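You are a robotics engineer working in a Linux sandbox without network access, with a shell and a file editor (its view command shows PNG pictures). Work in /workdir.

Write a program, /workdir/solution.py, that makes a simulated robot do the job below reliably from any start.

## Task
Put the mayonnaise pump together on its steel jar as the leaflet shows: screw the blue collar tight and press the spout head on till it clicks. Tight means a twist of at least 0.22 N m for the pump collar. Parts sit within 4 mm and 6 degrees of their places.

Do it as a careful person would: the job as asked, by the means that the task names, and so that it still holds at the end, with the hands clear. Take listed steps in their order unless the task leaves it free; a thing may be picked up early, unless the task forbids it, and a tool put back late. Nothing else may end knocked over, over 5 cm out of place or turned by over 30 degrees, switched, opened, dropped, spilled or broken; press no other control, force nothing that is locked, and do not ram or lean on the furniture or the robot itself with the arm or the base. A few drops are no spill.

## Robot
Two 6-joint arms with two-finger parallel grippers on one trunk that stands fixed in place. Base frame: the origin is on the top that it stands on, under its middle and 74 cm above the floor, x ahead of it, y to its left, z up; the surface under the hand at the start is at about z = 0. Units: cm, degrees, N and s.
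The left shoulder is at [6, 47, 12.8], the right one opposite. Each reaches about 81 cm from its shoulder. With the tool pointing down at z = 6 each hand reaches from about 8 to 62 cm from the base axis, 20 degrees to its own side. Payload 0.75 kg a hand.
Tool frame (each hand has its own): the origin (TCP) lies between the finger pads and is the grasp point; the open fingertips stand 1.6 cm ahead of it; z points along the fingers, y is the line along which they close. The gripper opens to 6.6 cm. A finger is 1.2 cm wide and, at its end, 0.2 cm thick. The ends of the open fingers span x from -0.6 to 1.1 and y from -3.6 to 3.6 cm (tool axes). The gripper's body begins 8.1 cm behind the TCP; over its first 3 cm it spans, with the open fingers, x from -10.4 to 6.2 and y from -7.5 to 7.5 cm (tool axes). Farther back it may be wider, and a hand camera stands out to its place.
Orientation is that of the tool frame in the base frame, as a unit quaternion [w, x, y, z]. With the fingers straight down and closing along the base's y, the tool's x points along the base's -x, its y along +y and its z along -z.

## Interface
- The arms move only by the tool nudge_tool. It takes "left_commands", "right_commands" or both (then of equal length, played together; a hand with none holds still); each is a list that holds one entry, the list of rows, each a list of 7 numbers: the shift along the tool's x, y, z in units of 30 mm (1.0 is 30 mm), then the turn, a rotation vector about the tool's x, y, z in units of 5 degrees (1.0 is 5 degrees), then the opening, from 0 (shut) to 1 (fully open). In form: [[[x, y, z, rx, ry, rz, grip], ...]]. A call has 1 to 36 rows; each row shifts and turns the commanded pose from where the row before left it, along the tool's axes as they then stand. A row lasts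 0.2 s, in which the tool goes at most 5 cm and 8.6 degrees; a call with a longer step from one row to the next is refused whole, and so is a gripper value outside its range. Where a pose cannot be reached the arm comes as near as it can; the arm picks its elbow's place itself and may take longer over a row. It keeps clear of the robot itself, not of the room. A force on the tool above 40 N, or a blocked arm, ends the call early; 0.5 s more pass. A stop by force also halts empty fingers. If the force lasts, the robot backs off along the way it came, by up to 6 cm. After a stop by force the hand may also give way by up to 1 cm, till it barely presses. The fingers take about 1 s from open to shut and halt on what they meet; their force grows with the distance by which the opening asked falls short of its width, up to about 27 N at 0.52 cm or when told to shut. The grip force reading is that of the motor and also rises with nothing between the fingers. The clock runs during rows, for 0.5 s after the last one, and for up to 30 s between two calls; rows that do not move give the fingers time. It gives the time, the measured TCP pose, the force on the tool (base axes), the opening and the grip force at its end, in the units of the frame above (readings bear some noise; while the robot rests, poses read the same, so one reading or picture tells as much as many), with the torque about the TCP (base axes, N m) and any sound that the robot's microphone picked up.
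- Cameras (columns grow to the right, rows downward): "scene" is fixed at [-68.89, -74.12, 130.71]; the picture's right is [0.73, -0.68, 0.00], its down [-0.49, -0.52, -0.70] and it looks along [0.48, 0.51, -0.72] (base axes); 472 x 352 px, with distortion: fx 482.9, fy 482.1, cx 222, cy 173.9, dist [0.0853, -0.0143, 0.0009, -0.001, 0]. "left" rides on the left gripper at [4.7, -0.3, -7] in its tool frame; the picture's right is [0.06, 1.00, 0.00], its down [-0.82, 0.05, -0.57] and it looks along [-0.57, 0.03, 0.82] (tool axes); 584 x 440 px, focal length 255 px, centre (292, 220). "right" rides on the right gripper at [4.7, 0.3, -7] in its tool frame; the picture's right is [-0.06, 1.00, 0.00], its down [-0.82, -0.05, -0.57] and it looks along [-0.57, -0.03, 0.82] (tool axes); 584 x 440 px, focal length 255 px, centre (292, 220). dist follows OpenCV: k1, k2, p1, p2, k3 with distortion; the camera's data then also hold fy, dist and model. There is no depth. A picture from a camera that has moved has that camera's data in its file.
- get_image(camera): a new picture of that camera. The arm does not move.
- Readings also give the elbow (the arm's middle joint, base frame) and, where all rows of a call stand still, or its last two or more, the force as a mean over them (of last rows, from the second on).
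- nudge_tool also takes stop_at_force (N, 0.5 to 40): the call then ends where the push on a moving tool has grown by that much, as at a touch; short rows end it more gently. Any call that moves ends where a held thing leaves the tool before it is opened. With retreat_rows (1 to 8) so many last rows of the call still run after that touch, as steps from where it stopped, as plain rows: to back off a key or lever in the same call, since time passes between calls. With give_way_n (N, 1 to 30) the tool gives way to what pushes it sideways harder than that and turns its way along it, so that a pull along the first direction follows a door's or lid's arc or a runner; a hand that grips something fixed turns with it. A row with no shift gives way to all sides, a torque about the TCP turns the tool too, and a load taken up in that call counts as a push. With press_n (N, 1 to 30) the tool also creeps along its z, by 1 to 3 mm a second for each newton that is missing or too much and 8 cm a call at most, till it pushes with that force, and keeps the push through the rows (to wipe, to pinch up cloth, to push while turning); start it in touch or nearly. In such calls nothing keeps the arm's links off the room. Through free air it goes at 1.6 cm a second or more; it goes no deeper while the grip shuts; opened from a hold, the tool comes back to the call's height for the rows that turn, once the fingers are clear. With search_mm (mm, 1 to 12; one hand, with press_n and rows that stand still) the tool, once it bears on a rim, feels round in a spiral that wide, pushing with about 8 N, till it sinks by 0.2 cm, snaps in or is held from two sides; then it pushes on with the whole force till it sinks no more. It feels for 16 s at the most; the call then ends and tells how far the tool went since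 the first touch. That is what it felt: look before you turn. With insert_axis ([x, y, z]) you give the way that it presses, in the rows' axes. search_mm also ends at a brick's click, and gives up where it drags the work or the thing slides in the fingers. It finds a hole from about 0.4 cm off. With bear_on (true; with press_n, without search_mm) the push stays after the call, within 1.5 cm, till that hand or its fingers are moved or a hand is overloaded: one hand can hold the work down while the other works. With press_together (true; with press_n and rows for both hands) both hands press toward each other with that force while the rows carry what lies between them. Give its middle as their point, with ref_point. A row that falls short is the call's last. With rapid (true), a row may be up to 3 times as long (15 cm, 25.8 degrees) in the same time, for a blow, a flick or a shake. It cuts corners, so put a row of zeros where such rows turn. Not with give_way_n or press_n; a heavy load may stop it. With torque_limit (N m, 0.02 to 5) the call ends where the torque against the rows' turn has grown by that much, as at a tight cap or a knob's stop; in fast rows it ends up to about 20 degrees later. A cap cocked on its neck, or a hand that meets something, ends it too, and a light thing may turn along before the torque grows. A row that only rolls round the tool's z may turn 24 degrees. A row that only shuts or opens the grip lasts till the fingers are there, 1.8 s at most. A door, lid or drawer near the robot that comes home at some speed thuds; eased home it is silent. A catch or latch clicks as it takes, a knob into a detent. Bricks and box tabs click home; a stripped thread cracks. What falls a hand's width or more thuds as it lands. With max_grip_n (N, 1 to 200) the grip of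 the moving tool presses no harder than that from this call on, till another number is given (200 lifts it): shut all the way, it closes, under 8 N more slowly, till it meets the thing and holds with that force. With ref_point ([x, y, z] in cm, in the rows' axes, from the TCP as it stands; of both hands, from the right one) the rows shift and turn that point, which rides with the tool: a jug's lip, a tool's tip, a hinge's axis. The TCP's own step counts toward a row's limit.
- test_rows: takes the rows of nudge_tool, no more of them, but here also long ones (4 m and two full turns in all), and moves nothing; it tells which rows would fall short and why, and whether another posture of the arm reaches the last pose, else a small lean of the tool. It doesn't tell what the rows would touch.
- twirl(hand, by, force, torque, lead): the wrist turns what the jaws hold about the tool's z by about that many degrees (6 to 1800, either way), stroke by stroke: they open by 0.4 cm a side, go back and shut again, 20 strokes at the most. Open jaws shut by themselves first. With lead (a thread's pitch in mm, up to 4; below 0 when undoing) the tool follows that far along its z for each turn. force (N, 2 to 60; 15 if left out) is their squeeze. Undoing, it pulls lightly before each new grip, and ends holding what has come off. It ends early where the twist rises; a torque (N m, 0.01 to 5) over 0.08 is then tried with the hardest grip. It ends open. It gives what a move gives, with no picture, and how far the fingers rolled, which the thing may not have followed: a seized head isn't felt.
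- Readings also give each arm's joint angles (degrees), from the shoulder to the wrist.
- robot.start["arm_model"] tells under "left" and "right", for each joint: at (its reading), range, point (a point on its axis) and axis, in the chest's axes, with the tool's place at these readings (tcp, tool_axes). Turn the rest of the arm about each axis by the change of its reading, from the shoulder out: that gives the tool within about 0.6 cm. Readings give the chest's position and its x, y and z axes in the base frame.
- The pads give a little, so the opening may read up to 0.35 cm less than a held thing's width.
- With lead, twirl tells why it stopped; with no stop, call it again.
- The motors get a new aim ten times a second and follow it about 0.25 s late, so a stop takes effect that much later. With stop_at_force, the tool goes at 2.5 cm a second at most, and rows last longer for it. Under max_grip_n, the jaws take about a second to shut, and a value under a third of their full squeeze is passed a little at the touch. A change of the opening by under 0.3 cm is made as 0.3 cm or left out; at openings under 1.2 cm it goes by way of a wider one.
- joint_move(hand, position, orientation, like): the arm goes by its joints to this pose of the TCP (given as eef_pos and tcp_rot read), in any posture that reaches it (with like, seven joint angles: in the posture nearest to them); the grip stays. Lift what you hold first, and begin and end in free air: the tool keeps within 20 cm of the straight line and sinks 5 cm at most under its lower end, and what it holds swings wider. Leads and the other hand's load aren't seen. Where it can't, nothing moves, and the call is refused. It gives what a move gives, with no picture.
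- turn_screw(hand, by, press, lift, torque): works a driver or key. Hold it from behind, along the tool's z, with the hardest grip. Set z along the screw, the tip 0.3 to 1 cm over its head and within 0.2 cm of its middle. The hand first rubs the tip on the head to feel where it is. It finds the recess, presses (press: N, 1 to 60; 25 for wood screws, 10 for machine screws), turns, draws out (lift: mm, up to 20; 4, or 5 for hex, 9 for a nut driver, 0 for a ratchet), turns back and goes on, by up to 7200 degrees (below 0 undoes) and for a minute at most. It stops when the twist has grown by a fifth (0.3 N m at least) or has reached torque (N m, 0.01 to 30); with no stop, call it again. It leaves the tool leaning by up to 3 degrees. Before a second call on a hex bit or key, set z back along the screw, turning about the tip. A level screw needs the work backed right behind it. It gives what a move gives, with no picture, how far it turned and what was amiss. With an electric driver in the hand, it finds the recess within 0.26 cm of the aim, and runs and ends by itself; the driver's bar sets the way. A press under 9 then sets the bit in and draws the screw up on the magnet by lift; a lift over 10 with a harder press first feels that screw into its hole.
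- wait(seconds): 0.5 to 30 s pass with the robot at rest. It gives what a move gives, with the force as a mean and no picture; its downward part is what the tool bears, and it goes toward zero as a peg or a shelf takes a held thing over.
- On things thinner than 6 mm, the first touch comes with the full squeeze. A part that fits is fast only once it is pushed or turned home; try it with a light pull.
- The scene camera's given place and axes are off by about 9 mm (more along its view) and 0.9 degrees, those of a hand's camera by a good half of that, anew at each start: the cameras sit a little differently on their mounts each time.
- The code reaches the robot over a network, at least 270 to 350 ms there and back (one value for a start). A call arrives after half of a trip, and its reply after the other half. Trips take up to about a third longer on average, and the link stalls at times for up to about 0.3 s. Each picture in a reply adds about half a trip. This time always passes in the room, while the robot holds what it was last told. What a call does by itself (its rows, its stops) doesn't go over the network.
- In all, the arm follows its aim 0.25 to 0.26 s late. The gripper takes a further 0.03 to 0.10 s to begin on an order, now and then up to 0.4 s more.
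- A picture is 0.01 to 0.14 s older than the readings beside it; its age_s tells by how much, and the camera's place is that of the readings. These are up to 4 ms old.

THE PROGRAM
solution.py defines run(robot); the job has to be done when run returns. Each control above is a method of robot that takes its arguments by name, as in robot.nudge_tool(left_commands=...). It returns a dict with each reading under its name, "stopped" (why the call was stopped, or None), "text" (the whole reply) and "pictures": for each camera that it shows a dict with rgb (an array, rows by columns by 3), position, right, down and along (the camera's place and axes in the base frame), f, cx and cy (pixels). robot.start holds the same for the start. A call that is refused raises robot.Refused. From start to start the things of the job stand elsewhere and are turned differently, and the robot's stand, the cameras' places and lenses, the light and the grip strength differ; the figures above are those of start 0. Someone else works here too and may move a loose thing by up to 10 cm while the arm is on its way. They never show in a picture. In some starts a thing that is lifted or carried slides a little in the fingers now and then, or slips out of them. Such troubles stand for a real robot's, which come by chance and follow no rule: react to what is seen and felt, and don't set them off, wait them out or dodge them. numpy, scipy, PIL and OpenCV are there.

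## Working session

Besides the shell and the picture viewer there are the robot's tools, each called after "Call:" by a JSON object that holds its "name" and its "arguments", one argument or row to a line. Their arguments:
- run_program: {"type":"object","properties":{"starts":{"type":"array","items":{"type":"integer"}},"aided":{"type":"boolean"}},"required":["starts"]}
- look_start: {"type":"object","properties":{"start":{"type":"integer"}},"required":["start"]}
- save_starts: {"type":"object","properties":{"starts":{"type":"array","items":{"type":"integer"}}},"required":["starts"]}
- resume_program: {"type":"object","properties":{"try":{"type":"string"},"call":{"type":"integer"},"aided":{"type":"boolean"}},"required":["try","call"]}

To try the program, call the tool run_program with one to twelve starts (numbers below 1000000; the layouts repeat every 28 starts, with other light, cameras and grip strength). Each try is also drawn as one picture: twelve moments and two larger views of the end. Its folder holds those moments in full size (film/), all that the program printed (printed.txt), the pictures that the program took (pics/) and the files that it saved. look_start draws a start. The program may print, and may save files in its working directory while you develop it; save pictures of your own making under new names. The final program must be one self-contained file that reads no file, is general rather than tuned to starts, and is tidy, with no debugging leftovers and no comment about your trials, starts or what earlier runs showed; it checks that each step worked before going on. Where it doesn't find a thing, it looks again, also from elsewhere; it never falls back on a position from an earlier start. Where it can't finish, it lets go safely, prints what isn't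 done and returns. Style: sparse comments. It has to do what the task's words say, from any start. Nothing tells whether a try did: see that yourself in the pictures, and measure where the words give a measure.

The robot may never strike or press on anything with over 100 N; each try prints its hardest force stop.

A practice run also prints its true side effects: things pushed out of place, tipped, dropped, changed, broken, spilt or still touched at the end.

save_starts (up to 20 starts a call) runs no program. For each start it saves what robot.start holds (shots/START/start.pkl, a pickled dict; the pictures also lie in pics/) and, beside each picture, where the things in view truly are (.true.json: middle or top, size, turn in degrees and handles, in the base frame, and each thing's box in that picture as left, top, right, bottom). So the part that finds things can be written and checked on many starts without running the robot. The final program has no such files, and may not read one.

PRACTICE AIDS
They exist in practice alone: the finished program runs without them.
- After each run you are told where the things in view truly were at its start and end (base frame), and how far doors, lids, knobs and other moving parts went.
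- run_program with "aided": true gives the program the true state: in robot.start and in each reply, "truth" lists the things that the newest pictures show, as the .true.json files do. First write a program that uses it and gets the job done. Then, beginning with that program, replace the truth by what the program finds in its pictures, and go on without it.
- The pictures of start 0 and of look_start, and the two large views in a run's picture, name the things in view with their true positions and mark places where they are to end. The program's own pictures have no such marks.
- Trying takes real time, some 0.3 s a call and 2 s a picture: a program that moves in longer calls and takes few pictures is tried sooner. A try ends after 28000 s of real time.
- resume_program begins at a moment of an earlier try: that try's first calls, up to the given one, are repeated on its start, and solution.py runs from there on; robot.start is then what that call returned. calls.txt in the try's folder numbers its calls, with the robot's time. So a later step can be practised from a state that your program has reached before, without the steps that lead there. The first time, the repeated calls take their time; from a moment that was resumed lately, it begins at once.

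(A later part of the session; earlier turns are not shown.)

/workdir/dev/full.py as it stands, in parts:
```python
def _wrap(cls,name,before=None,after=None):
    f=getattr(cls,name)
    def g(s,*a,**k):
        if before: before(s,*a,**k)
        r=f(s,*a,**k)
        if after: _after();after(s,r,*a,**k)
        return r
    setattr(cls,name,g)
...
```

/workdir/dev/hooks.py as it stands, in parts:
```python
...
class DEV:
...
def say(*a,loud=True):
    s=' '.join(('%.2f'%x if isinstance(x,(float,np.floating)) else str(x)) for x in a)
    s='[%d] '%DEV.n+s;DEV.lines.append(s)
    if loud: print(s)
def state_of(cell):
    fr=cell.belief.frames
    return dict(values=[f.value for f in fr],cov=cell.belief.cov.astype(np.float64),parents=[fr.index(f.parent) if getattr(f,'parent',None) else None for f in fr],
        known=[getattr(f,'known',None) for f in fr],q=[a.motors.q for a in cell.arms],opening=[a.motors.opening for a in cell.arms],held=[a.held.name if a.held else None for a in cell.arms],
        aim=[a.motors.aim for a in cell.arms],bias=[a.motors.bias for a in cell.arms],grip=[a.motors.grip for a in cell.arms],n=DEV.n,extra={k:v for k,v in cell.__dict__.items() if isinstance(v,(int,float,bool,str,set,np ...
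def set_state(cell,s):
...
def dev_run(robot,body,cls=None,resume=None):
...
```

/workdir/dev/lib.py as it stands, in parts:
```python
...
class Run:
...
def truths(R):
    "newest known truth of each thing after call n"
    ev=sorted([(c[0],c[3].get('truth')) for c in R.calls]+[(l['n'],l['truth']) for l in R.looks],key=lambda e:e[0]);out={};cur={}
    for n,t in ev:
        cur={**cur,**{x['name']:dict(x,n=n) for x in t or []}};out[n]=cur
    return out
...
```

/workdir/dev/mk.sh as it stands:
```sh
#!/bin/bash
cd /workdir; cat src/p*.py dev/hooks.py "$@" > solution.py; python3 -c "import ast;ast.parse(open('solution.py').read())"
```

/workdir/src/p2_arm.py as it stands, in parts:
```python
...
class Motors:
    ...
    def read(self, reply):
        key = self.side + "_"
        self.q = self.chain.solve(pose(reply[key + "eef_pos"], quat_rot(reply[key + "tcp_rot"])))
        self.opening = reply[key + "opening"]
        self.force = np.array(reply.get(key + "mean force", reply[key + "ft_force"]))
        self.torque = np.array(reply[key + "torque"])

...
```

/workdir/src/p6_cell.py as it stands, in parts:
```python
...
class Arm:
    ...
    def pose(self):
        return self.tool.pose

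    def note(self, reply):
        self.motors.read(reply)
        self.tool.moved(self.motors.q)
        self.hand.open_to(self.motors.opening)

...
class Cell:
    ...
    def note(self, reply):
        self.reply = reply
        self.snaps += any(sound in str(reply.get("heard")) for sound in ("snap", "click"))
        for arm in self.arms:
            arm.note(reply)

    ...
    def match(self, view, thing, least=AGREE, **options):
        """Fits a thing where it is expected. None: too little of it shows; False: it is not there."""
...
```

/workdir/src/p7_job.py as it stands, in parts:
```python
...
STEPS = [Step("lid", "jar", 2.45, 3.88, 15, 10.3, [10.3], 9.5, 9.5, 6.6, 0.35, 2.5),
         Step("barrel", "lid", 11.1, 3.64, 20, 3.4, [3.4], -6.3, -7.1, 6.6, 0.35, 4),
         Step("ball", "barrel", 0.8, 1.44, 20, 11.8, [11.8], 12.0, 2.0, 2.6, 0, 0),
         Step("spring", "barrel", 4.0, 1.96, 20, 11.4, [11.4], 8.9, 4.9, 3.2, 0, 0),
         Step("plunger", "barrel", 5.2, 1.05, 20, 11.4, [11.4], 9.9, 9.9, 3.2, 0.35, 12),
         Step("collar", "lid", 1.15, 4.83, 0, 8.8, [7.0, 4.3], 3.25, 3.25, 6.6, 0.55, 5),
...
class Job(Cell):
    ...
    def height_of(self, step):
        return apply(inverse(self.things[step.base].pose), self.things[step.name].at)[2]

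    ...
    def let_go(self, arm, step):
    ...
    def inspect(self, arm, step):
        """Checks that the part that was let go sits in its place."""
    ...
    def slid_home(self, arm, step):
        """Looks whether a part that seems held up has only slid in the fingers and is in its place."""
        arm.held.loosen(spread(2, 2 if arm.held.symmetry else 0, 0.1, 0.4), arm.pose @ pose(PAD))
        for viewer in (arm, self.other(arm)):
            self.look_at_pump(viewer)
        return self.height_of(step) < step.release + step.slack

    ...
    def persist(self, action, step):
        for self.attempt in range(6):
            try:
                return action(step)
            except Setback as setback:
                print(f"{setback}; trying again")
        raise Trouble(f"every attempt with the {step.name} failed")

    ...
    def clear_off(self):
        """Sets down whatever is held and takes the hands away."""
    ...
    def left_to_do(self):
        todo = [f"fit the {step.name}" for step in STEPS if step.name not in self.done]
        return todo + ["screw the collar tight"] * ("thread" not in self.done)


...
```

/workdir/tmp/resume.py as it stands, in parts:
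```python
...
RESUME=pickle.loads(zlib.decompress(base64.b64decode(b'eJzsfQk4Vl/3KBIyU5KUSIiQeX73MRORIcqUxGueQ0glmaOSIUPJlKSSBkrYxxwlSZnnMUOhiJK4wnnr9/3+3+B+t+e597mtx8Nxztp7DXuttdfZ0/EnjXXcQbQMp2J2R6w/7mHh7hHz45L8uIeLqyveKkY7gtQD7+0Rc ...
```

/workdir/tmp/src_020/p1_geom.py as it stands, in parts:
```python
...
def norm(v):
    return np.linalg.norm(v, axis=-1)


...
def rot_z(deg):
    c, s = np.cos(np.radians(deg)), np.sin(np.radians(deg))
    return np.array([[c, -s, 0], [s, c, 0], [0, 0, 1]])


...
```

```bash
cd /workdir/dev && cat > res2.py <<'E'
from lib import *
import base64,zlib
R=Run(sys.argv[1]);N=int(sys.argv[2]);c=R.cell
l=max(n for n in R.by if n<=N);set_state(c,R.by[l]['after'])
for n,k,kw,r,aims in R.calls:
    if l<n<=N: c.note(r)
nxt=[x for x in R.calls if x[0]==N][0]
for a,aim in zip(c.arms,nxt[4]): a.motors.aim=aim
DEV.n=N;st=state_of(c)
open('/workdir/tmp/resume.py','w').write('import base64,zlib\nRESUME=pickle.loads(zlib.decompress(base64.b64decode(%r)))\n'%base64.b64encode(zlib.compress(pickle.dumps(dict(start=R.start,state=st)))))
print(R.dir,'call',st['n'],st['extra']['done'],st['held'])
E
python3 res2.py 027_start91 250
cat > t.py <<'E'
def body(c):
    step=STEPS[5];arm=c.left
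    say('before',c.height_of(step))
    if c.slid_home(arm,step):
        c.let_go(arm,step);c.inspect(arm,step);c.done.append('collar')
        c.persist(c.screw,step);c.persist(c.fit,STEPS[6]);c.clear_off();say(c.left_to_do())
def run(robot): dev_run(robot,body,Job,RESUME)
E
cd .. && dev/mk.sh dev/full.py tmp/resume.py dev/t.py; sed -n 248,252p runs/027_start91/calls.txt | cut -c1-150
```

```text
/workdir/runs/027_start91 call 250 ['lid', 'barrel', 'ball', 'spring', 'plunger'] ['collar', None]
248 530.2 s nudge_tool
249 532.2 s nudge_tool
250 534.2 s nudge_tool
251 538.1 s nudge_tool
252 540.0 s nudge_tool
```

Call:
{"name": "resume_program", "arguments": {
  "try": "027_start91",
  "call": 250,
  "aided": true
}}

```text
start 91: the program ran to its end; ended at 812 s after 118 calls; force stops 0; side effects: none; picture: runs/029_start91/film.png
truly, at the start (base frame, cm): pump jar middle [13.9, -1.1, 5.2], turned -120.0 degrees; pump lid middle [13.7, 24.1, 2.5], turned -95.0 degrees; pump barrel middle [15.0, -28.0, 6.5], turned -90.0 degrees; pump spring middle [15.0, -22.0, 3.3], turned -90.0 degrees; pump plunger middle [8.5, -28.0, 3.8], turned -90.0 degrees; pump collar middle [3.8, 25.0, 1.9], turned -95.0 degrees; spout head middle [9.4, 14.0, 1.9], turned -95.0 degrees; draining stand middle [12.0, -25.0, 2.7], turned -90.0 degrees; green t-shirt middle [34.2, -72.8, 4.4], its own corners (two of the hem, then the upper outer ends) [[24.7, -73.7, 0.5], [35.2, -70.8, 0.2], [26.1, -85.7, 1.2], [27.2, -66.8, 0.1]], the middle of its top edge [45.3, -76.0, 0.5], 12% lying open; draining board middle [10.4, 20.9, 0.4], turned -95.0 degrees
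truly, at the end (base frame, cm): pump jar middle [13.9, -1.1, 5.2], turned -119.0 degrees; pump lid middle [13.9, -1.3, 11.2], turned -119.0 degrees; pump collar middle [13.9, -1.3, 13.0], turned -107.0 degrees; spout head middle [11.0, 0.4, 18.1], turned -121.0 degrees; draining stand middle [12.1, -25.0, 2.7], turned -90.0 degrees; draining board middle [10.4, 20.9, 0.4], turned -95.0 degrees; mayonnaise pump leaflet middle [36.1, 4.1, 13.3], turned -89.0 degrees
[250] before 3.60
[252] slid_home collar True [-0.02 -0.04  3.21] lean 0.8 yaw 27.4
[368] []
```

```bash
cd /workdir && for d in runs/0{19,20,21,22,23,24,25,26,27,28}_*; do [ -f $d/log.txt ] && grep -H "SETBACK\|TROUBLE\|found " $d/log.txt | sed 's#runs/##;s#/log.txt:# #;s/SETBACK the//;s/_start/:/' | cut -c1-90; done | awk '{k=$1; $1=""; if(k!=p) printf "\n%s",k; p=k; printf "%s;",$0}' | sed 's/ lean 0.0//g' | cut -c1-330
```

```text
019:12 [30] found jar [13.86 -7.31 0. ] yaw 23.7; [299] TROUBLE the collar does not go into its place;
019:16 [35] found jar [16.49 4.97 0. ] yaw 37.2; [53] TROUBLE the lid was not found;
019:21 [30] found jar [14.22 -7.63 0. ] yaw 66.6; [58] found lid [13.72 24.8 0.81] yaw 8.2; [242] found collar [ 5.56 18.22 0.79] yaw -0.0;
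019:3 [30] found jar [19.2 6.83 0. ] yaw 7.7; [54] found lid [19. 30.18 0.81] yaw 92.3;
019:33 [30] found jar [14.23 -3.4 0. ] yaw 11.5;
019:35 [30] found jar [13.02 -1.46 0. ] yaw 60.5;
020:12 [30] found jar [13.82 -7.36 0.01] yaw 23.6;
020:16 [30] found jar [20.08 4.21 0. ] yaw 37.3; [233] TROUBLE the spring does not go into its place;
020:21 [30] found jar [14.15 -7.67 0.01] yaw 66.4; [370] found head [15.17 13.88 0.8 ] yaw -75.9;
020:36 [30] found jar [18.54 -1.86 -0.01] yaw 76.9; [365] TROUBLE the head was not found;
020:37 [30] found jar [15.15 0.6 0.01] yaw 63.8;
020:39 [30] found jar [17.82 0.35 0. ] yaw 27.7;
020:41 [30] found jar [17.02 4.2 0.01] yaw 77.1;
020:42 [30] found jar [13.83 3.07 0. ] yaw 35.0;
021:16 [30] found jar [18.57 4.1 -0. ] yaw 35.2;
021:36 [30] found jar [17.08 -2.61 0. ] yaw 75.5;
021:43 [30] found jar [17.67 3.01 -0. ] yaw 14.8;
021:44 [30] found jar [18.59 4.09 -0. ] yaw 35.2;
021:45 [30] found jar [11.66 -0.69 0. ] yaw 89.4; [355] TROUBLE the jar's label was not found;
021:46 [30] found jar [15.68 0.57 0. ] yaw 8.6; [71] found jar [15.79 0.34 0. ] yaw 8.7; [92] found jar [15.83 0.35 -0. ] yaw 8.8; [113] found jar [15.86 0.36 -0. ] yaw 8.7;
021:47 [30] found jar [13.5 -1.69 0. ] yaw 10.1; [344] head is not where it was; [348] found head [16.59 22.28 0.8 ] yaw -91.4;
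021:48 [30] found jar [12.24 -5.25 0.01] yaw 75.3;
021:49 [30] found jar [14.23 -7.75 0.01] yaw 66.5; [54] lid slipped out of the fingers; [58] found lid [13.57 24.4 0.81] yaw 8.6; [383] head slid in the fingers; [422] head slid in the fingers;
021:50 [30] found jar [18.73 5.73 0. ] yaw 84.5;
021:51 [30] found jar [17.43 5.42 0.01] yaw -5.9; [160] hand did not get to the spring; [176] hand did not get to the spring; [182] hand did not get to the spring; [198] hand did not get to the spring; [214] hand did not get to the spring; [214] TROUBLE every attempt with the spring failed;
021:52 [30] found jar [13.51 -3.21 0. ] yaw 76.1;
024:45 [30] found jar [11.72 -0.72 0. ] yaw 89.5;
024:49 [30] found jar [14.37 -7.84 0.01] yaw 66.5; [50] lid slipped out of the fingers; [54] found lid [13.55 24.94 0.81] yaw 9.5; [68] lid slipped out of the fingers; [72] found lid [13.86 25.01 0.81] yaw 2.6;
024:51 [30] found jar [17.34 5.38 0.01] yaw 84.0;
024:53 [30] found jar [17.01 -2.99 0. ] yaw 11.3; [360] head is not where it was; [372] TROUBLE the head was not found;
024:54 [30] found jar [18.66 0.42 0. ] yaw 14.7; [69] lid slipped out of the fingers; [73] found lid [19.3 28.68 0.8 ] yaw 76.2; [380] head slid in the fingers;
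024:55 [30] found jar [14.17 -3.56 0. ] yaw 77.1;
024:56 [30] found jar [15.95 3.78 0. ] yaw 77.2; [177] spring is not where it was; [191] TROUBLE the spring was not found;
024:57 [30] found jar [18.36 0.96 0. ] yaw 57.8;
024:58 [30] found jar [14.91 2.23 0.01] yaw 64.3;
024:59 [30] found jar [18.87 6.84 0. ] yaw 97.2; [313] head is not where it was; [317] found head [22.89 24.75 0.8 ] yaw -86.3;
024:60 [30] found jar [16.92 -3.27 0.01] yaw 28.8;
024:61 [30] found jar [13.88 -3.5 0.01] yaw 12.3; [212] collar is not where it was; [216] found collar [10.73 20.51 0.79] yaw -0.0;
025:45 [30] found jar [11.7 -0.73 0.01] yaw 89.4;
025:49 [30] found jar [14.26 -7.88 0.01] yaw 66.5; [381] head slid in the fingers;
025:53 [30] found jar [17.01 -2.97 0. ] yaw 11.3;
025:56 [30] found jar [15.95 3.75 0. ] yaw 77.1; [361] head does not sit in its place;
025:62 [30] found jar [16.68 -1.77 0. ] yaw 87.5; [316] TROUBLE the collar does not go into its place;
025:63 [30] found jar [13.58 -0.67 0. ] yaw 61.0;
025:64 [33] found jar [18.55 -0.93 0.01] yaw 76.6;
025:65 [30] found jar [14.33 0.93 0.01] yaw 64.9;
025:66 [30] found jar [13.5 -7.39 0. ] yaw 77.6;
025:67 [30] found jar [20.01 0.84 0. ] yaw 30.3;
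025:68 [30] found jar [14.01 -7.39 0.01] yaw 23.7;
025:69 [30] found jar [16.97 4.22 0. ] yaw 77.0;
026:49 [30] found jar [14.32 -7.84 0.01] yaw 66.5;
026:62 [30] found jar [16.72 -1.77 0.01] yaw 87.5;
026:70 [30] found jar [13.89 2.67 0. ] yaw 35.2;
026:71 [30] found jar [17.2 2.64 0. ] yaw 14.2; [317] head is not where it was; [321] found head [18.58 27.16 0.8 ] yaw -80.9;
026:72 [30] found jar [18.62 4.09 -0. ] yaw 34.9; [334] head is not where it was; [338] found head [26.11 21.52 0.8 ] yaw -86.2;
026:73 [30] found jar [11.88 -0.8 0.01] yaw -0.3;
026:74 [30] found jar [15.75 0.53 0.01] yaw 8.8;
026:75 [30] found jar [13.08 -1.78 0.01] yaw 9.5;
026:76 [30] found jar [12.3 -5.25 0.01] yaw 75.2;
026:77 [30] found jar [15.16 -8.28 0. ] yaw 64.5;
026:78 [29] found jar [19.76 5.62 0. ] yaw 84.9;
026:79 [30] found jar [17.51 5.6 0. ] yaw 84.0;
027:80 [30] found jar [13.28 -3.11 0. ] yaw 76.5;
027:81 [30] found jar [16.75 -2.88 0. ] yaw 11.1;
027:82 [30] found jar [18.66 0.36 0. ] yaw 14.6;
027:83 [30] found jar [14.14 -3.53 0. ] yaw 77.1;
027:84 [30] found jar [15.93 3.8 0. ] yaw 77.2; [54] lid slipped out of the fingers; [58] found lid [18.55 28.54 0.81] yaw 83.1;
027:85 [30] found jar [18.49 0.98 0. ] yaw 58.0;
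027:86 [30] found jar [16.02 2.59 0.01] yaw 65.7;
027:87 [30] found jar [19.3 7.08 0.01] yaw 7.7;
027:88 [30] found jar [18.23 -3.8 0. ] yaw 27.9; [52] lid slipped out of the fingers; [56] found lid [19.41 28.53 0.81] yaw 75.2;
027:89 [30] found jar [13.77 -3.4 0. ] yaw 12.2;
027:90 [30] found jar [17.03 -1.7 0. ] yaw 87.1;
027:91 [30] found jar [13.04 -1.32 0.01] yaw 60.5; [207] collar is not where it was; [211] found collar [10.53 19.67 0.79] yaw -0.0; [267] TROUBLE the lid was not found;
028:100 [30] found jar [20. 4.19 0.01] yaw 37.1;
028:101 [30] found jar [11.59 -0.72 0.01] yaw 89.2; [359] head does not sit in its place;
028:102 [30] found jar [15.81 0.6 0. ] yaw 8.8;
028:91 [30] found jar [13.04 -1.29 0.01] yaw 60.4;
028:92 [30] found jar [18.49 -1.1 0.01] yaw 76.5; [218] collar is not where it was; [222] found collar [17.11 29.85 0.79] yaw 0.0;
028:93 [30] found jar [14.29 0.9 0.01] yaw 64.7;
028:94 [30] found jar [13.85 -7.45 0.01] yaw 76.9; [334] head is not where it was; [338] found head [18.5 21.79 0.8 ] yaw -100.2;
028:95 [30] found jar [17.81 0.37 0. ] yaw 27.5;
028:96 [30] found jar [14.02 -7.43 0. ] yaw 23.5;
028:97 [30] found jar [17.14 4.25 0.01] yaw 77.4;
028:98 [30] found jar [13.6 3.24 0. ] yaw 36.3;
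028:99 [30] found jar [17.88 3.19 0. ] yaw 15.1; [335] head is not where it was; [339] found head [21.39 26.82 0.8 ] yaw -87.9;
```

```bash
cd /workdir/dev && sed -n '/== head 0/,$p' ../runs/024_start53/log.txt | cut -c1-170 | head -24; cat > t53.py <<'E'
from lib import *
for name in ('024_start53','020_start36'):
    R=Run(name);T=truths(R);ks=sorted(T)
    last=None
    for n in ks:
        h=T[n].get('spout head')
        if h and (last is None or norm(np.array(h['centre'])-last)>1.5): print(name,n,h['centre'],h['yaw'],h.get('tilt'),'board',T[n].get('draining board',{}).get('centre'));last=np.array(h['centre'])
E
python3 t53.py
```

```text
[351] == head 0 t=730
[351] grasp left az -33 tilt 0 head [18.97 16.15  0.8 ] yaw -92.8 lean 0.0
[357] look left left hand 0.87/69 head 0.00/0 head 0.00/0
[360] SETBACK the head is not where it was
[360] == head 1 t=742
[360] find head
[363] look left left hand 0.89/71 head 0.54/25 head 0.13/12 head 0.00/0 head 0.10/4 head 0.12/13 head 0.00/0 head 0.57/26 head 0.14/6
[366] look left left hand 0.80/65 head 0.54/26 head 0.00/0 head 0.19/4 head 0.12/8 head 0.00/0 head 0.54/26 head 0.00/0 head 0.24/12
[369] look left left hand 0.85/70 head 0.00/0 head 0.00/0 head 0.00/0 head 0.25/30 head 0.00/0 head 0.00/0 head 0.18/14 head 0.20/21
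[372] TROUBLE the head was not found
[372] look left left hand 0.86/69 head 0.00/0 head 0.43/9 head 0.92/12 head 0.00/0 head 0.00/0 head 0.85/11 head 0.33/7 head 0.00/0
[376] NOT DONE ['fit the head']
[376] == end t=779
024_start53 1 [15.2, 16.8, 1.9] -92.0 0 board [15.8, 23.8, 0.4]
020_start36 1 [17.3, 19.8, 1.9] -82.0 0 board [16.7, 26.8, 0.4]
```

```bash
cd /workdir && cat > dev/t.py <<'E'
DEV.seen=set()
def shove(c,thing,why):
    if why in DEV.seen: return
    DEV.seen.add(why)
    rng=np.random.default_rng(int(abs(c.reply['clock'])*10))
    for _ in range(200):
        d=rot_z(rng.uniform(0,360))[:,0]*rng.uniform(5,9.5);p=thing.at+d
        if thing is c.root and 11<p[0]<24 and abs(p[1])<8: break
        if thing is not c.root and p[0]>10 and 20<abs(p[1])<32: break
    thing.value=pose(p,rot_z(rng.uniform(-20,20))@thing.value[:3,:3]);say('SHOVE',why,d)
_wrap(Job,'line_up',lambda c,arm,step,*a:step.name in DEV.which and shove(c,c.root,step.name))
_wrap(Job,'screw',lambda c,step:'screw' in DEV.which and shove(c,c.root,'screw'))
_wrap(Job,'grip',lambda c,step:'stand-'+step.name in DEV.which and shove(c,c.stand,'stand-'+step.name))
def run(robot):
    k=int(abs(robot.start['left_eef_pos'][0]*100))%2
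    DEV.seen=set();DEV.which=(('barrel','spring','collar','stand-ball','head'),('ball','plunger','screw','stand-barrel','stand-plunger'))[k]
    dev_run(robot,body,Job)
E
dev/mk.sh dev/full.py dev/t.py && echo ok
```

```text
ok
```

Call:
{"name": "run_program", "arguments": {
  "starts": [92,93,95,96],
  "aided": true
}}

```text
start 92: the program ran to its end; ended at 660 s after 286 calls; force stops 0; side effects: none; picture: runs/030_start92/film.png
truly, at the start (base frame, cm): pump jar middle [18.6, -1.8, 5.2], turned -104.0 degrees; pump lid middle [19.2, 30.7, 2.5], turned -82.0 degrees; pump barrel middle [20.0, -23.0, 6.5], turned -90.0 degrees; valve ball middle [13.5, -17.0, 2.4], turned -90.0 degrees; pump spring middle [20.0, -17.0, 3.3], turned -90.0 degrees; pump plunger middle [13.5, -23.0, 3.8], turned -90.0 degrees; pump collar middle [9.3, 29.3, 1.9], turned -82.0 degrees; spout head middle [17.3, 19.8, 1.9], turned -82.0 degrees; mayonnaise pump leaflet middle [45.9, -1.0, 13.3], turned -101.0 degrees; draining stand middle [17.0, -20.0, 2.7], turned -90.0 degrees; draining board middle [16.7, 26.8, 0.4], turned -82.0 degrees
truly, at the end (base frame, cm): pump jar middle [18.6, -1.8, 5.2], turned -104.0 degrees; pump lid middle [18.6, -1.7, 11.2], turned -104.0 degrees; pump barrel middle [18.6, -1.7, 8.1], turned -65.0 degrees; pump spring middle [21.1, 13.2, 1.0], turned 51.0 degrees; pump plunger middle [13.5, -23.0, 3.8], turned -90.0 degrees; pump collar middle [9.3, 29.3, 1.9], turned -82.0 degrees; spout head middle [17.3, 19.8, 1.9], turned -82.0 degrees; draining board middle [16.7, 26.8, 0.4], turned -82.0 degrees; draining stand middle [17.0, -20.0, 2.7], turned -90.0 degrees; mayonnaise pump leaflet middle [45.9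, -1.0, 13.3], turned -101.0 degrees
the lid slipped out of the fingers; trying again
[59] found lid [18.48 30.92  0.8 ] yaw 8.8 lean 0.0
[115] SHOVE barrel [1.91 7.04 0.  ]
[126] found lid [18.43 -1.78  9.5 ] yaw 76.6 lean 0.0
[152] SHOVE stand-ball [-4.98 -3.15  0.  ]
the ball is not where it was; trying again
[217] SHOVE spring [1.01 5.54 0.  ]
[248] found lid [18.34 -1.69  9.5 ] yaw 76.9 lean 0.0
the spring does not sit in its place; trying again
[283] TROUBLE the spring was not found
[285] NOT DONE ['fit the spring', 'fit the plunger', 'fit the collar', 'fit the head', 'screw the collar tight']

start 93: the program ran to its end; ended at 1088 s after 467 calls; force stops 0; side effects: none; picture: runs/030_start93/film.png
truly, at the start (base frame, cm): pump jar middle [13.6, 0.8, 5.2], turned -115.0 degrees; pump lid middle [14.7, 24.2, 2.5], turned -93.0 degrees; pump barrel middle [15.0, -28.0, 6.5], turned -90.0 degrees; valve ball middle [8.5, -22.0, 2.4], turned -90.0 degrees; pump spring middle [15.0, -22.0, 3.3], turned -90.0 degrees; pump plunger middle [8.5, -28.0, 3.8], turned -90.0 degrees; pump collar middle [4.7, 24.7, 1.9], turned -93.0 degrees; spout head middle [10.7, 13.9, 1.9], turned -93.0 degrees; draining stand middle [12.0, -25.0, 2.7], turned -90.0 degrees; mayonnaise pump leaflet middle [42.2, -4.1, 13.3], turned -85.0 degrees; draining board middle [11.5, 20.8, 0.4], turned -93.0 degrees
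truly, at the end (base frame, cm): pump jar middle [13.7, 0.7, 5.2], turned -116.0 degrees; pump lid middle [13.7, 0.6, 11.2], turned -116.0 degrees; pump plunger middle [13.7, 0.6, 15.3], turned -60.0 degrees; pump collar middle [13.7, 0.6, 13.0], turned -105.0 degrees; spout head middle [10.7, 2.1, 18.1], turned -116.0 degrees; draining stand middle [12.0, -25.0, 2.7], turned -90.0 degrees; draining board middle [11.5, 20.8, 0.4], turned -93.0 degrees; mayonnaise pump leaflet middle [42.2, -4.1, 13.3], turned -85.0 degrees
[76] SHOVE stand-barrel [ 4.89 -5.54  0.  ]
the barrel is not where it was; trying again
[145] SHOVE ball [ 3.62 -8.39  0.  ]
[159] found lid [14.29  0.65  9.49] yaw 64.6 lean 0.0
[221] SHOVE stand-plunger [5.02 1.81 0.  ]
the plunger is not where it was; trying again
[252] SHOVE plunger [6.38 0.05 0.  ]
[263] found lid [14.35  0.67  9.5 ] yaw 64.6 lean 0.0
the collar is not where it was; trying again
[296] found collar [14.86 23.07  0.79] yaw -0.0 lean 0.0
[342] SHOVE screw [ 7.04 -0.18  0.  ]
[355] found lid [14.35  0.68  9.5 ] yaw 64.5 lean 0.0
the jar is not where it was; trying again

start 95: the program ran to its end; ended at 468 s after 186 calls; force stops 0; side effects: none; picture: runs/030_start95/film.png
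truly, at the start (base frame, cm): pump jar middle [17.1, -0.2, 5.2], turned -62.0 degrees; pump lid middle [18.8, 30.5, 2.5], turned -85.0 degrees; pump barrel middle [20.0, -23.0, 6.5], turned -90.0 degrees; valve ball middle [13.5, -17.0, 2.4], turned -90.0 degrees; pump spring middle [20.0, -17.0, 3.3], turned -90.0 degrees; pump plunger middle [13.5, -23.0, 3.8], turned -90.0 degrees; pump collar middle [8.8, 29.7, 1.9], turned -85.0 degrees; spout head middle [16.3, 19.7, 1.9], turned -85.0 degrees; mayonnaise pump leaflet middle [47.3, -1.7, 13.3], turned -84.0 degrees; draining stand middle [17.0, -20.0, 2.7], turned -90.0 degrees; draining board middle [16.1, 26.7, 0.4], turned -85.0 degrees
truly, at the end (base frame, cm): pump jar middle [17.1, -0.2, 5.2], turned -62.0 degrees; pump lid middle [17.1, -0.3, 11.2], turned -152.0 degrees; pump barrel middle [17.1, -0.4, 8.1], turned -73.0 degrees; valve ball middle [13.5, -17.0, 2.4], turned -90.0 degrees; pump spring middle [20.0, -17.0, 3.3], turned -90.0 degrees; pump plunger middle [13.5, -23.0, 3.8], turned -90.0 degrees; pump collar middle [8.8, 29.7, 1.9], turned -85.0 degrees; spout head middle [16.3, 19.7, 1.9], turned -85.0 degrees; draining board middle [16.1, 26.7, 0.4], turned -85.0 degrees; draining stand middle [17.0, -20.0, 2.7], turned -90.0 degrees; mayonnaise pump leaflet middle [47.3, -1.7, 13.3], turned -84.0 degrees
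[82] SHOVE barrel [-0.63  6.26  0.  ]
[93] found lid [17.91  0.03  9.49] yaw 27.2 lean 0.0
[125] SHOVE stand-ball [-6.27 -6.28  0.  ]
the ball is not where it was; trying again
[150] found ball [ 14.07 -16.38   0.81] yaw 0.0 lean 0.0
the ball is not where it was; trying again
[183] TROUBLE the ball was not found
[185] NOT DONE ['fit the ball', 'fit the spring', 'fit the plunger', 'fit the collar', 'fit the head', 'screw the collar tight']

start 96: the program ran to its end; ended at 1218 s after 542 calls; force stops 0; side effects: none; picture: runs/030_start96/film.png
truly, at the start (base frame, cm): pump jar middle [14.0, -7.5, 5.2], turned -67.0 degrees; pump lid middle [12.5, 22.2, 2.5], turned -89.0 degrees; pump barrel middle [14.5, -28.1, 6.5], turned -87.0 degrees; valve ball middle [7.7, -22.5, 2.4], turned -87.0 degrees; pump spring middle [14.2, -22.2, 3.3], turned -87.0 degrees; pump plunger middle [8.0, -28.5, 3.8], turned -87.0 degrees; pump collar middle [2.5, 22.1, 1.9], turned -89.0 degrees; spout head middle [9.2, 11.6, 1.9], turned -89.0 degrees; draining stand middle [11.3, -25.3, 2.7], turned -87.0 degrees; mayonnaise pump leaflet middle [38.1, 5.5, 13.3], turned -84.0 degrees
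truly, at the end (base frame, cm): pump jar middle [14.0, -7.5, 5.2], turned -67.0 degrees; pump lid middle [14.0, -7.4, 11.2], turned -68.0 degrees; pump plunger middle [14.0, -7.5, 15.3], turned -95.0 degrees; pump collar middle [14.0, -7.4, 13.0], turned -82.0 degrees; spout head middle [10.9, -8.7, 18.1], turned -68.0 degrees; draining stand middle [11.3, -25.3, 2.7], turned -87.0 degrees; draining board middle [7.8, 17.0, 0.4], turned -94.0 degrees; mayonnaise pump leaflet middle [38.1, 5.5, 13.3], turned -84.0 degrees
[90] SHOVE barrel [3.25 8.63 0.  ]
[101] found lid [13.94 -7.49  9.5 ] yaw 23.5 lean 0.0
[127] SHOVE stand-ball [ 1.58 -4.78  0.  ]
the ball is not where it was; trying again
[191] SHOVE spring [2.85 4.57 0.  ]
[204] found lid [13.93 -7.48  9.5 ] yaw 23.4 lean 0.0
[280] SHOVE collar [2.8  6.04 0.  ]
[291] found lid [13.86 -7.56  9.5 ] yaw 23.5 lean 0.0
the head is not where it was; trying again
[428] found head [17.44 14.31  0.79] yaw -93.9 lean 0.0
the head is not where it was; trying again
[445] found head [17.33 14.29  0.8 ] yaw -94.4 lean 0.0
the head slid in the fingers; trying again
[492] SHOVE head [-1.9   7.12  0.  ]
[503] found lid [13.86 -7.34  9.5 ] yaw 22.3 lean 0.0
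```

```bash
cd /workdir && sed -n '/SHOVE spring/,/SETBACK/p' runs/030_start92/log.txt | cut -c1-230; echo; sed -n '/SHOVE stand-ball/,$p' runs/030_start95/log.txt | cut -c1-250
```

```text
[217] SHOVE spring [1.01 5.54 0.  ]
[217] look right stand 1.00/30 spring 0.84/52
[220] look right board 0.96/49 stand 0.00/0 lid 0.05/2 lid 0.19/8 spring 0.92/57
[221] look left left hand 0.83/83 board 0.00/0 lid 0.24/8 lid 0.69/24 barrel 0.15/11 spring 0.63/41
[223] look right board 0.94/48 stand 0.00/0 lid 0.05/2 lid 0.21/8 spring 0.89/55
[224] look left left hand 0.84/84 board 0.00/0 lid 0.69/24 lid 0.69/24 barrel 0.15/8 spring 0.70/45
[227] lined [-0.01  0.05 11.55] lean 0.1 yaw 12.3 in hand [ 0.28 -0.02  0.78] [-0.32 -0.   -0.95]
[231] lowered spring True [ 0.09 -0.04  8.96] lean 0.0 yaw 12.0 F [-1.6 -1.9 -0.2]
[239] look left left hand 0.92/92 stand 0.56/28 board 0.00/0 lid 0.28/17 lid 0.31/19
[241] find lid
[243] look left left hand 0.93/93 board 1.00/40 lid 1.00/43 lid 1.00/43 lid 1.00/43 lid 0.16/5
[246] look right right hand 0.92/92 stand 0.00/0 lid 1.00/77 lid 1.00/77 lid 1.00/77 lid 1.00/77
[248] look right right hand 0.92/92 stand 0.00/0 lid 0.98/59
[248] found lid [18.34 -1.69  9.5 ] yaw 76.9 lean 0.0
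[250] look left left hand 0.84/84 board 0.00/0 lid 0.95/38 barrel 0.92/68
[252] look left left hand 0.87/87 board 1.00/25 stand 0.69/25 lid 0.84/26 lid 0.84/26 barrel 0.96/71
[255] look right right hand 0.93/93 stand 1.00/32 lid 1.00/63 barrel 0.92/68
[257] look right right hand 0.95/95 stand 1.00/36 lid 0.98/43 barrel 0.93/69
[260] look right right hand 0.98/98 stand 0.00/0 board 0.82/84 lid 1.00/51 barrel 1.00/92
[260] rings 3.20 52.6 1.16
[260] rings 2.90 24.5 2.25
[260] rings 9.80 70.8 2.16
[262] look right right hand 0.96/96 stand 0.00/0 board 0.75/97 lid 1.00/60 barrel 1.00/92
[262] rings 3.20 66.3 1.59
[262] rings 2.90 35.6 2.93
[262] rings 9.80 87.6 2.35
[264] look right right hand 0.97/97 stand 1.00/30 board 0.89/32 lid 1.00/62 barrel 1.00/92
[264] rings 3.20 51.1 0.89
[264] rings 2.90 16.8 1.62
[264] rings 9.80 63.6 1.58
[264] SETBACK the spring does not sit in its place

[125] SHOVE stand-ball [-6.27 -6.28  0.  ]
[125] grasp right az 72 tilt 20 ball [  7.57 -23.39   1.63] yaw -88.4 lean 0.0
[127] look right right hand 0.85/85 stand 0.00/0 ball 0.00/0 ball 0.09/3
[131] SETBACK the ball is not where it was
[131] == ball 1 t=327
[133] look right right hand 0.94/94 stand 0.00/0 stand 1.00/94 stand 0.49/45 stand 0.48/45 stand 0.47/45
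[135] look right right hand 0.92/92 stand 0.96/64
[137] look right right hand 0.91/91 stand 0.87/77
[139] look right right hand 0.85/85 stand 0.85/71
[141] look right right hand 0.92/92 stand 0.90/74 spring 0.42/37 plunger 0.24/23 ball 0.00/0 spring 0.83/73 plunger 0.96/73 ball 0.59/19
[142] find ball
[142] look right right hand 0.90/90 stand 0.99/84 ball 0.53/17
[144] look right right hand 0.88/88 stand 0.99/68 ball 0.00/0 ball 0.71/12 ball 0.00/0 ball 0.41/13 ball 0.00/0 ball 0.78/25 ball 0.00/0 ball 0.38/12
[146] look right right hand 0.90/90 stand 0.95/83 ball 0.56/18
[148] look right right hand 0.92/92 stand 0.97/61 ball 0.72/13 ball 0.00/0 ball 0.00/0 ball 0.16/5 ball 0.75/24 ball 0.38/12 ball 0.64/7 ball 0.06/2
[150] look right right hand 0.87/87 stand 0.99/75 ball 0.84/27
[150] found ball [ 14.07 -16.38   0.81] yaw 0.0 lean 0.0
[150] grasp right az 50 tilt 15 ball [ 14.07 -16.38   0.81] yaw 0.0 lean 0.0
[152] look right right hand 0.80/80 stand 0.98/52 ball 0.56/18 ball 0.47/15
[156] SETBACK the ball is not where it was
[156] == ball 2 t=390
[158] look right right hand 0.94/94 stand 1.00/96 stand 1.00/93 stand 0.48/45 stand 0.47/45 stand 0.48/45
[160] look right right hand 0.94/94 stand 0.94/63
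[162] look right right hand 0.92/92 stand 0.87/77
[164] look right right hand 0.87/87 stand 0.85/71
[166] look right right hand 0.89/89 stand 0.91/75 spring 0.44/39 plunger 0.25/23 ball 0.00/0 spring 0.85/76 plunger 0.91/69 ball 0.53/17
[167] find ball
[167] look right right hand 0.91/91 stand 0.99/84 ball 0.50/16
[169] look right right hand 0.89/89 stand 0.99/90 ball 0.00/0 ball 0.00/0 ball 0.00/0 ball 0.63/12 ball 0.00/0 ball 0.00/0 ball 0.00/0 ball 0.78/25
[171] look right right hand 0.92/92 stand 0.95/83 ball 0.41/13
[173] look right right hand 0.92/92 stand 1.00/96 ball 0.00/0 ball 0.00/0 ball 0.85/17 ball 0.63/12 ball 0.88/28 ball 1.00/13 ball 0.00/0 ball 0.22/6
[175] look right right hand 0.84/84 stand 1.00/77 ball 0.56/18
[177] look right right hand 0.86/86 stand 0.98/84 ball 0.00/0 ball 0.00/0 ball 0.00/0 ball 0.55/11 ball 0.00/0 ball 0.00/0 ball 0.88/28 ball 0.00/0
[179] look right right hand 0.89/89 stand 0.95/83 ball 0.62/20
[181] look right right hand 0.89/89 stand 0.96/54 ball 0.67/12 ball 0.00/0 ball 0.00/0 ball 0.00/0 ball 0.75/24 ball 0.85/11 ball 0.00/0 ball 0.00/0
[183] TROUBLE the ball was not found
[183] look right right hand 0.90/90 stand 0.96/80 ball 0.62/20
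[185] NOT DONE ['fit the ball', 'fit the spring', 'fit the plunger', 'fit the collar', 'fit the head', 'screw the collar tight']
[185] == end t=468
```

```bash
cd /workdir/dev && cat > st1.py <<'E'
import glob,re,collections,numpy as np
np.set_printoptions(precision=2,suppress=True,linewidth=200)
G=collections.defaultdict(list);P=collections.defaultdict(list)
for d in sorted(glob.glob('/workdir/runs/02[5-8]_*')):
    L=open(d+'/log.txt').read().split('\n');step=None;looks=[]
    for l in L:
        m=re.match(r'\[\d+\] == (\w+)',l)
        if m: step=m[1];looks=[];continue
        m=re.match(r'\[(\d+)\] look (\w+) (.*)',l)
        if m:
            f=collections.defaultdict(lambda:(0,0))
            for n,s,c in re.findall(r'(\w+) (\d\.\d\d)/(\d+)',m[3]): f[n]=max(f[n],(float(s),int(c)))
            looks.append((m[1],m[2],f))
        if ' grasp ' in l: looks=[];side=l.split()[2]
        if ' lined ' in l:
            for k in (0,1): G[step,k].append(looks[k][2][step][0])
            for k,pair in (('first',looks[4:6]),('last',looks[-2:])):
                root='jar' if step=='lid' else 'lid'
                for who,x in zip('HO',pair):
                    for n in (root,'barrel','plunger','collar'):
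                        if n!=step and n in x[2]: P[step,k,who,n].append(x[2][n])
for k,v in G.items(): print('grip',k,np.percentile(v,[0,3,10,50]),end=' | ' if k[1]==0 else '\n')
for k,v in P.items():
    if k[1]=='last':
        v=np.array(v);w=np.array(P[k[0],'first',k[2],k[3]]);print(k[0],k[2],k[3],len(v),'first',np.percentile(w[:,0],[0,5,20,50]),'last',np.percentile(v[:,0],[0,5,20,50]),'n',np.percentile(v[:,1],[0,50]))
E
python3 st1.py
```

```text
grip ('lid', 0) [0.86 0.87 0.91 1.  ] | grip ('lid', 1) [0.95 0.95 0.97 0.99]
grip ('barrel', 0) [0.88 0.91 0.92 0.95] | grip ('barrel', 1) [0.84 0.85 0.87 0.9 ]
grip ('ball', 0) [0.78 0.79 0.84 0.91] | grip ('ball', 1) [0.69 0.73 0.78 0.88]
grip ('spring', 0) [0.63 0.69 0.75 0.81] | grip ('spring', 1) [0.62 0.64 0.68 0.76]
grip ('plunger', 0) [0.82 0.87 0.89 0.92] | grip ('plunger', 1) [0.89 0.89 0.9  0.93]
grip ('collar', 0) [0.91 0.93 0.95 0.97] | grip ('collar', 1) [0.78 0.83 0.85 0.9 ]
grip ('head', 0) [0.9  0.97 1.   1.  ] | grip ('head', 1) [0.71 0.92 0.98 1.  ]
lid H jar 49 first [0. 0. 0. 0.] last [0. 0. 0. 0.] n [0. 0.]
lid O jar 49 first [0.89 0.92 0.95 0.98] last [0.88 0.91 0.95 0.97] n [20. 27.]
barrel H lid 49 first [0.89 0.91 0.94 0.96] last [0.88 0.91 0.94 0.97] n [54. 65.]
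barrel O lid 49 first [0.87 0.9  0.92 0.95] last [0.88 0.89 0.91 0.94] n [72. 78.]
ball H lid 48 first [0.85 0.91 0.95 0.98] last [0.89 0.89 0.95 0.97] n [29. 38.]
ball H barrel 48 first [0.93 0.94 0.95 0.97] last [0.91 0.91 0.94 0.95] n [34. 43.]
ball O lid 48 first [0.79 0.81 0.85 0.92] last [0.81 0.83 0.86 0.94] n [28. 33.]
ball O barrel 48 first [0.72 0.79 0.85 0.92] last [0.69 0.75 0.78 0.84] n [43. 54.]
spring H lid 48 first [0.89 0.9  0.96 0.98] last [0.89 0.95 0.96 0.99] n [33. 44.]
spring H barrel 48 first [0.88 0.91 0.92 0.94] last [0.86 0.88 0.91 0.94] n [42. 45.]
spring O lid 48 first [0.74 0.85 0.88 0.91] last [0.76 0.82 0.88 0.92] n [26. 33.]
spring O barrel 48 first [0.73 0.8  0.87 0.93] last [0.77 0.8  0.87 0.91] n [40. 48.]
plunger H lid 48 first [0.87 0.93 0.95 0.98] last [0.91 0.94 0.96 0.98] n [31. 48.]
plunger H barrel 48 first [0.68 0.85 0.91 0.95] last [0.46 0.82 0.87 0.91] n [21.  41.5]
plunger O lid 48 first [0.71 0.83 0.89 0.92] last [0.76 0.84 0.89 0.94] n [26. 33.]
plunger O barrel 48 first [0.66 0.75 0.81 0.89] last [0.8  0.85 0.88 0.92] n [41.  46.5]
collar H lid 51 first [0.94 0.95 1.   1.  ] last [0.91 0.94 0.97 1.  ] n [28. 45.]
collar H barrel 51 first [0.   0.07 0.35 0.71] last [0.   0.12 0.55 0.71] n [ 0. 14.]
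collar H plunger 51 first [0. 0. 0. 0.] last [0. 0. 0. 0.] n [0. 0.]
collar O lid 51 first [0.8  0.85 0.9  0.94] last [0.81 0.85 0.92 0.95] n [33. 38.]
collar O barrel 51 first [0.79 0.81 0.82 0.85] last [0.81 0.81 0.84 0.87] n [47. 52.]
collar O plunger 51 first [0.66 0.77 0.8  0.86] last [0.38 0.6  0.75 0.82] n [14. 31.]
head H lid 46 first [0.96 0.97 0.98 1.  ] last [0.95 0.96 0.98 1.  ] n [24. 45.]
head H plunger 46 first [0.   0.12 0.81 0.9 ] last [0. 0. 0. 0.] n [0. 0.]
head H collar 46 first [0.71 0.81 0.86 0.9 ] last [0.73 0.8  0.87 0.91] n [27. 37.]
head O lid 46 first [0.85 0.93 0.96 0.97] last [0.85 0.91 0.96 0.98] n [27. 34.]
head O plunger 46 first [0.79 0.84 0.88 0.9 ] last [0.71 0.76 0.84 0.91] n [17.  22.5]
head O collar 46 first [0.9  0.94 0.97 1.  ] last [0.9  0.91 0.99 1.  ] n [62. 69.]
```

```bash
cd /workdir && sed -n '/== head 0/,/SHOVE head/p' runs/030_start96/log.txt | cut -c1-200; cd dev; cat > t53.py <<'E'
from lib import *
R=Run('030_start96');T=truths(R);ks=sorted(T)
last=None
for n in ks:
    h=T[n].get('spout head');b=T[n].get('draining board')
    if h and b:
        v=np.r_[h['centre'],h['yaw']/5,b['centre'],b['yaw']/5]
        if n<495 and (last is None or norm(v-last)>.5): print(n,h['centre'],h['yaw'],h.get('tilt'),'board',b['centre'],b['yaw']);last=v
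E
python3 t53.py
```

```text
[417] == head 0 t=937
[417] grasp left az -150 tilt 15 head [12.42 11.91  0.8 ] yaw -89.8 lean 0.0
[420] look left left hand 0.95/95 board 1.00/54 stand 0.00/0 head 0.00/0 head 0.00/0
[424] SETBACK the head is not where it was
[424] == head 1 t=957
[424] find head
[426] look left left hand 0.91/91 board 0.96/89 head 0.88/106 head 0.88/107 head 0.58/70 head 0.52/62 head 0.84/119 head 0.58/83 head 0.51/72 head 0.53/76
[428] look left left hand 0.93/93 board 0.99/80 head 0.88/125
[428] found head [17.44 14.31  0.79] yaw -93.9 lean 0.0
[428] grasp left az -34 tilt 30 head [17.44 14.31  0.79] yaw -93.9 lean 0.0
[430] look left left hand 0.91/91 board 1.00/43 head 0.86/103 head 0.87/104 head 1.00/29
[437] look left left hand 0.93/93 board 1.00/28 stand 0.00/0 head 0.59/80 head 0.66/89
[441] SETBACK the head is not where it was
[441] == head 2 t=1003
[441] find head
[443] look left left hand 0.94/94 board 1.00/93 head 0.86/101 head 0.86/101 head 0.60/72 head 0.55/65 head 0.83/116 head 0.59/83 head 0.64/90 head 0.52/74
[445] look left left hand 0.94/94 board 1.00/80 head 0.85/120
[445] found head [17.33 14.29  0.8 ] yaw -94.4 lean 0.0
[445] grasp left az -34 tilt 30 head [17.33 14.29  0.8 ] yaw -94.4 lean 0.0
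[447] look left left hand 0.90/90 board 1.00/43 head 0.82/98 head 0.85/101 head 1.00/27
[455] look left left hand 0.94/94 board 1.00/29 stand 0.00/0 head 0.62/86 head 0.65/90
[467] look left board 0.00/0 stand 0.00/0 head 0.20/22 head 0.52/49
[469] look left board 0.00/0 head 0.07/8 head 0.77/77
[482] SETBACK the head slid in the fingers
[482] == head 3 t=1087
[482] grasp left az -34 tilt 30 head [17.29 14.35  0.85] yaw -94.3 lean 0.0
[484] look left left hand 0.90/90 board 0.35/15 head 0.78/86 head 0.78/86 head 0.21/4 head 0.68/17
[487] look left left hand 0.95/95 board 0.68/19 stand 0.00/0 head 0.64/89 head 0.65/90
[490] look left board 0.54/14 stand 0.00/0 head 0.57/60 head 0.66/70
[492] SHOVE head [-1.9   7.12  0.  ]
1 [9.2, 11.6, 1.9] -89.0 0 board [9.5, 18.7, 0.4] -89.0
419 [14.2, 14.2, 1.9] -94.0 0 board [9.5, 18.7, 0.4] -89.0
464 [13.8, 14.2, 1.9] -94.0 0 board [9.1, 18.6, 0.4] -90.0
466 [13.2, 14.0, 1.9] -84.0 1 board [8.2, 17.6, 0.4] -92.0
468 [13.2, 14.0, 6.3] -84.0 1 board [8.2, 17.6, 0.4] -92.0
470 [13.2, 13.9, 10.3] -84.0 1 board [8.2, 17.6, 0.4] -92.0
471 [8.7, 14.4, 9.9] -84.0 1 board [8.2, 17.6, 0.4] -92.0
472 [8.6, 14.3, 8.0] -83.0 1 board [8.2, 17.6, 0.4] -92.0
473 [10.3, 14.2, 7.0] -83.0 1 board [8.2, 17.6, 0.4] -92.0
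474 [11.3, 14.1, 5.8] -84.0 1 board [8.2, 17.6, 0.4] -92.0
475 [12.1, 14.0, 4.6] -83.0 1 board [8.2, 17.6, 0.4] -92.0
476 [12.7, 14.1, 3.5] -83.0 1 board [8.2, 17.6, 0.4] -92.0
477 [13.1, 14.0, 2.5] -83.0 1 board [8.2, 17.6, 0.4] -92.0
478 [13.2, 14.0, 1.9] -83.0 1 board [8.2, 17.6, 0.4] -92.0
489 [13.0, 13.9, 1.9] -78.0 0 board [7.8, 17.0, 0.4] -94.0
491 [13.0, 13.8, 6.2] -78.0 0 board [7.8, 17.0, 0.4] -94.0
494 [8.3, -1.0, 21.1] -79.0 1 board [7.8, 17.0, 0.4] -94.0
```

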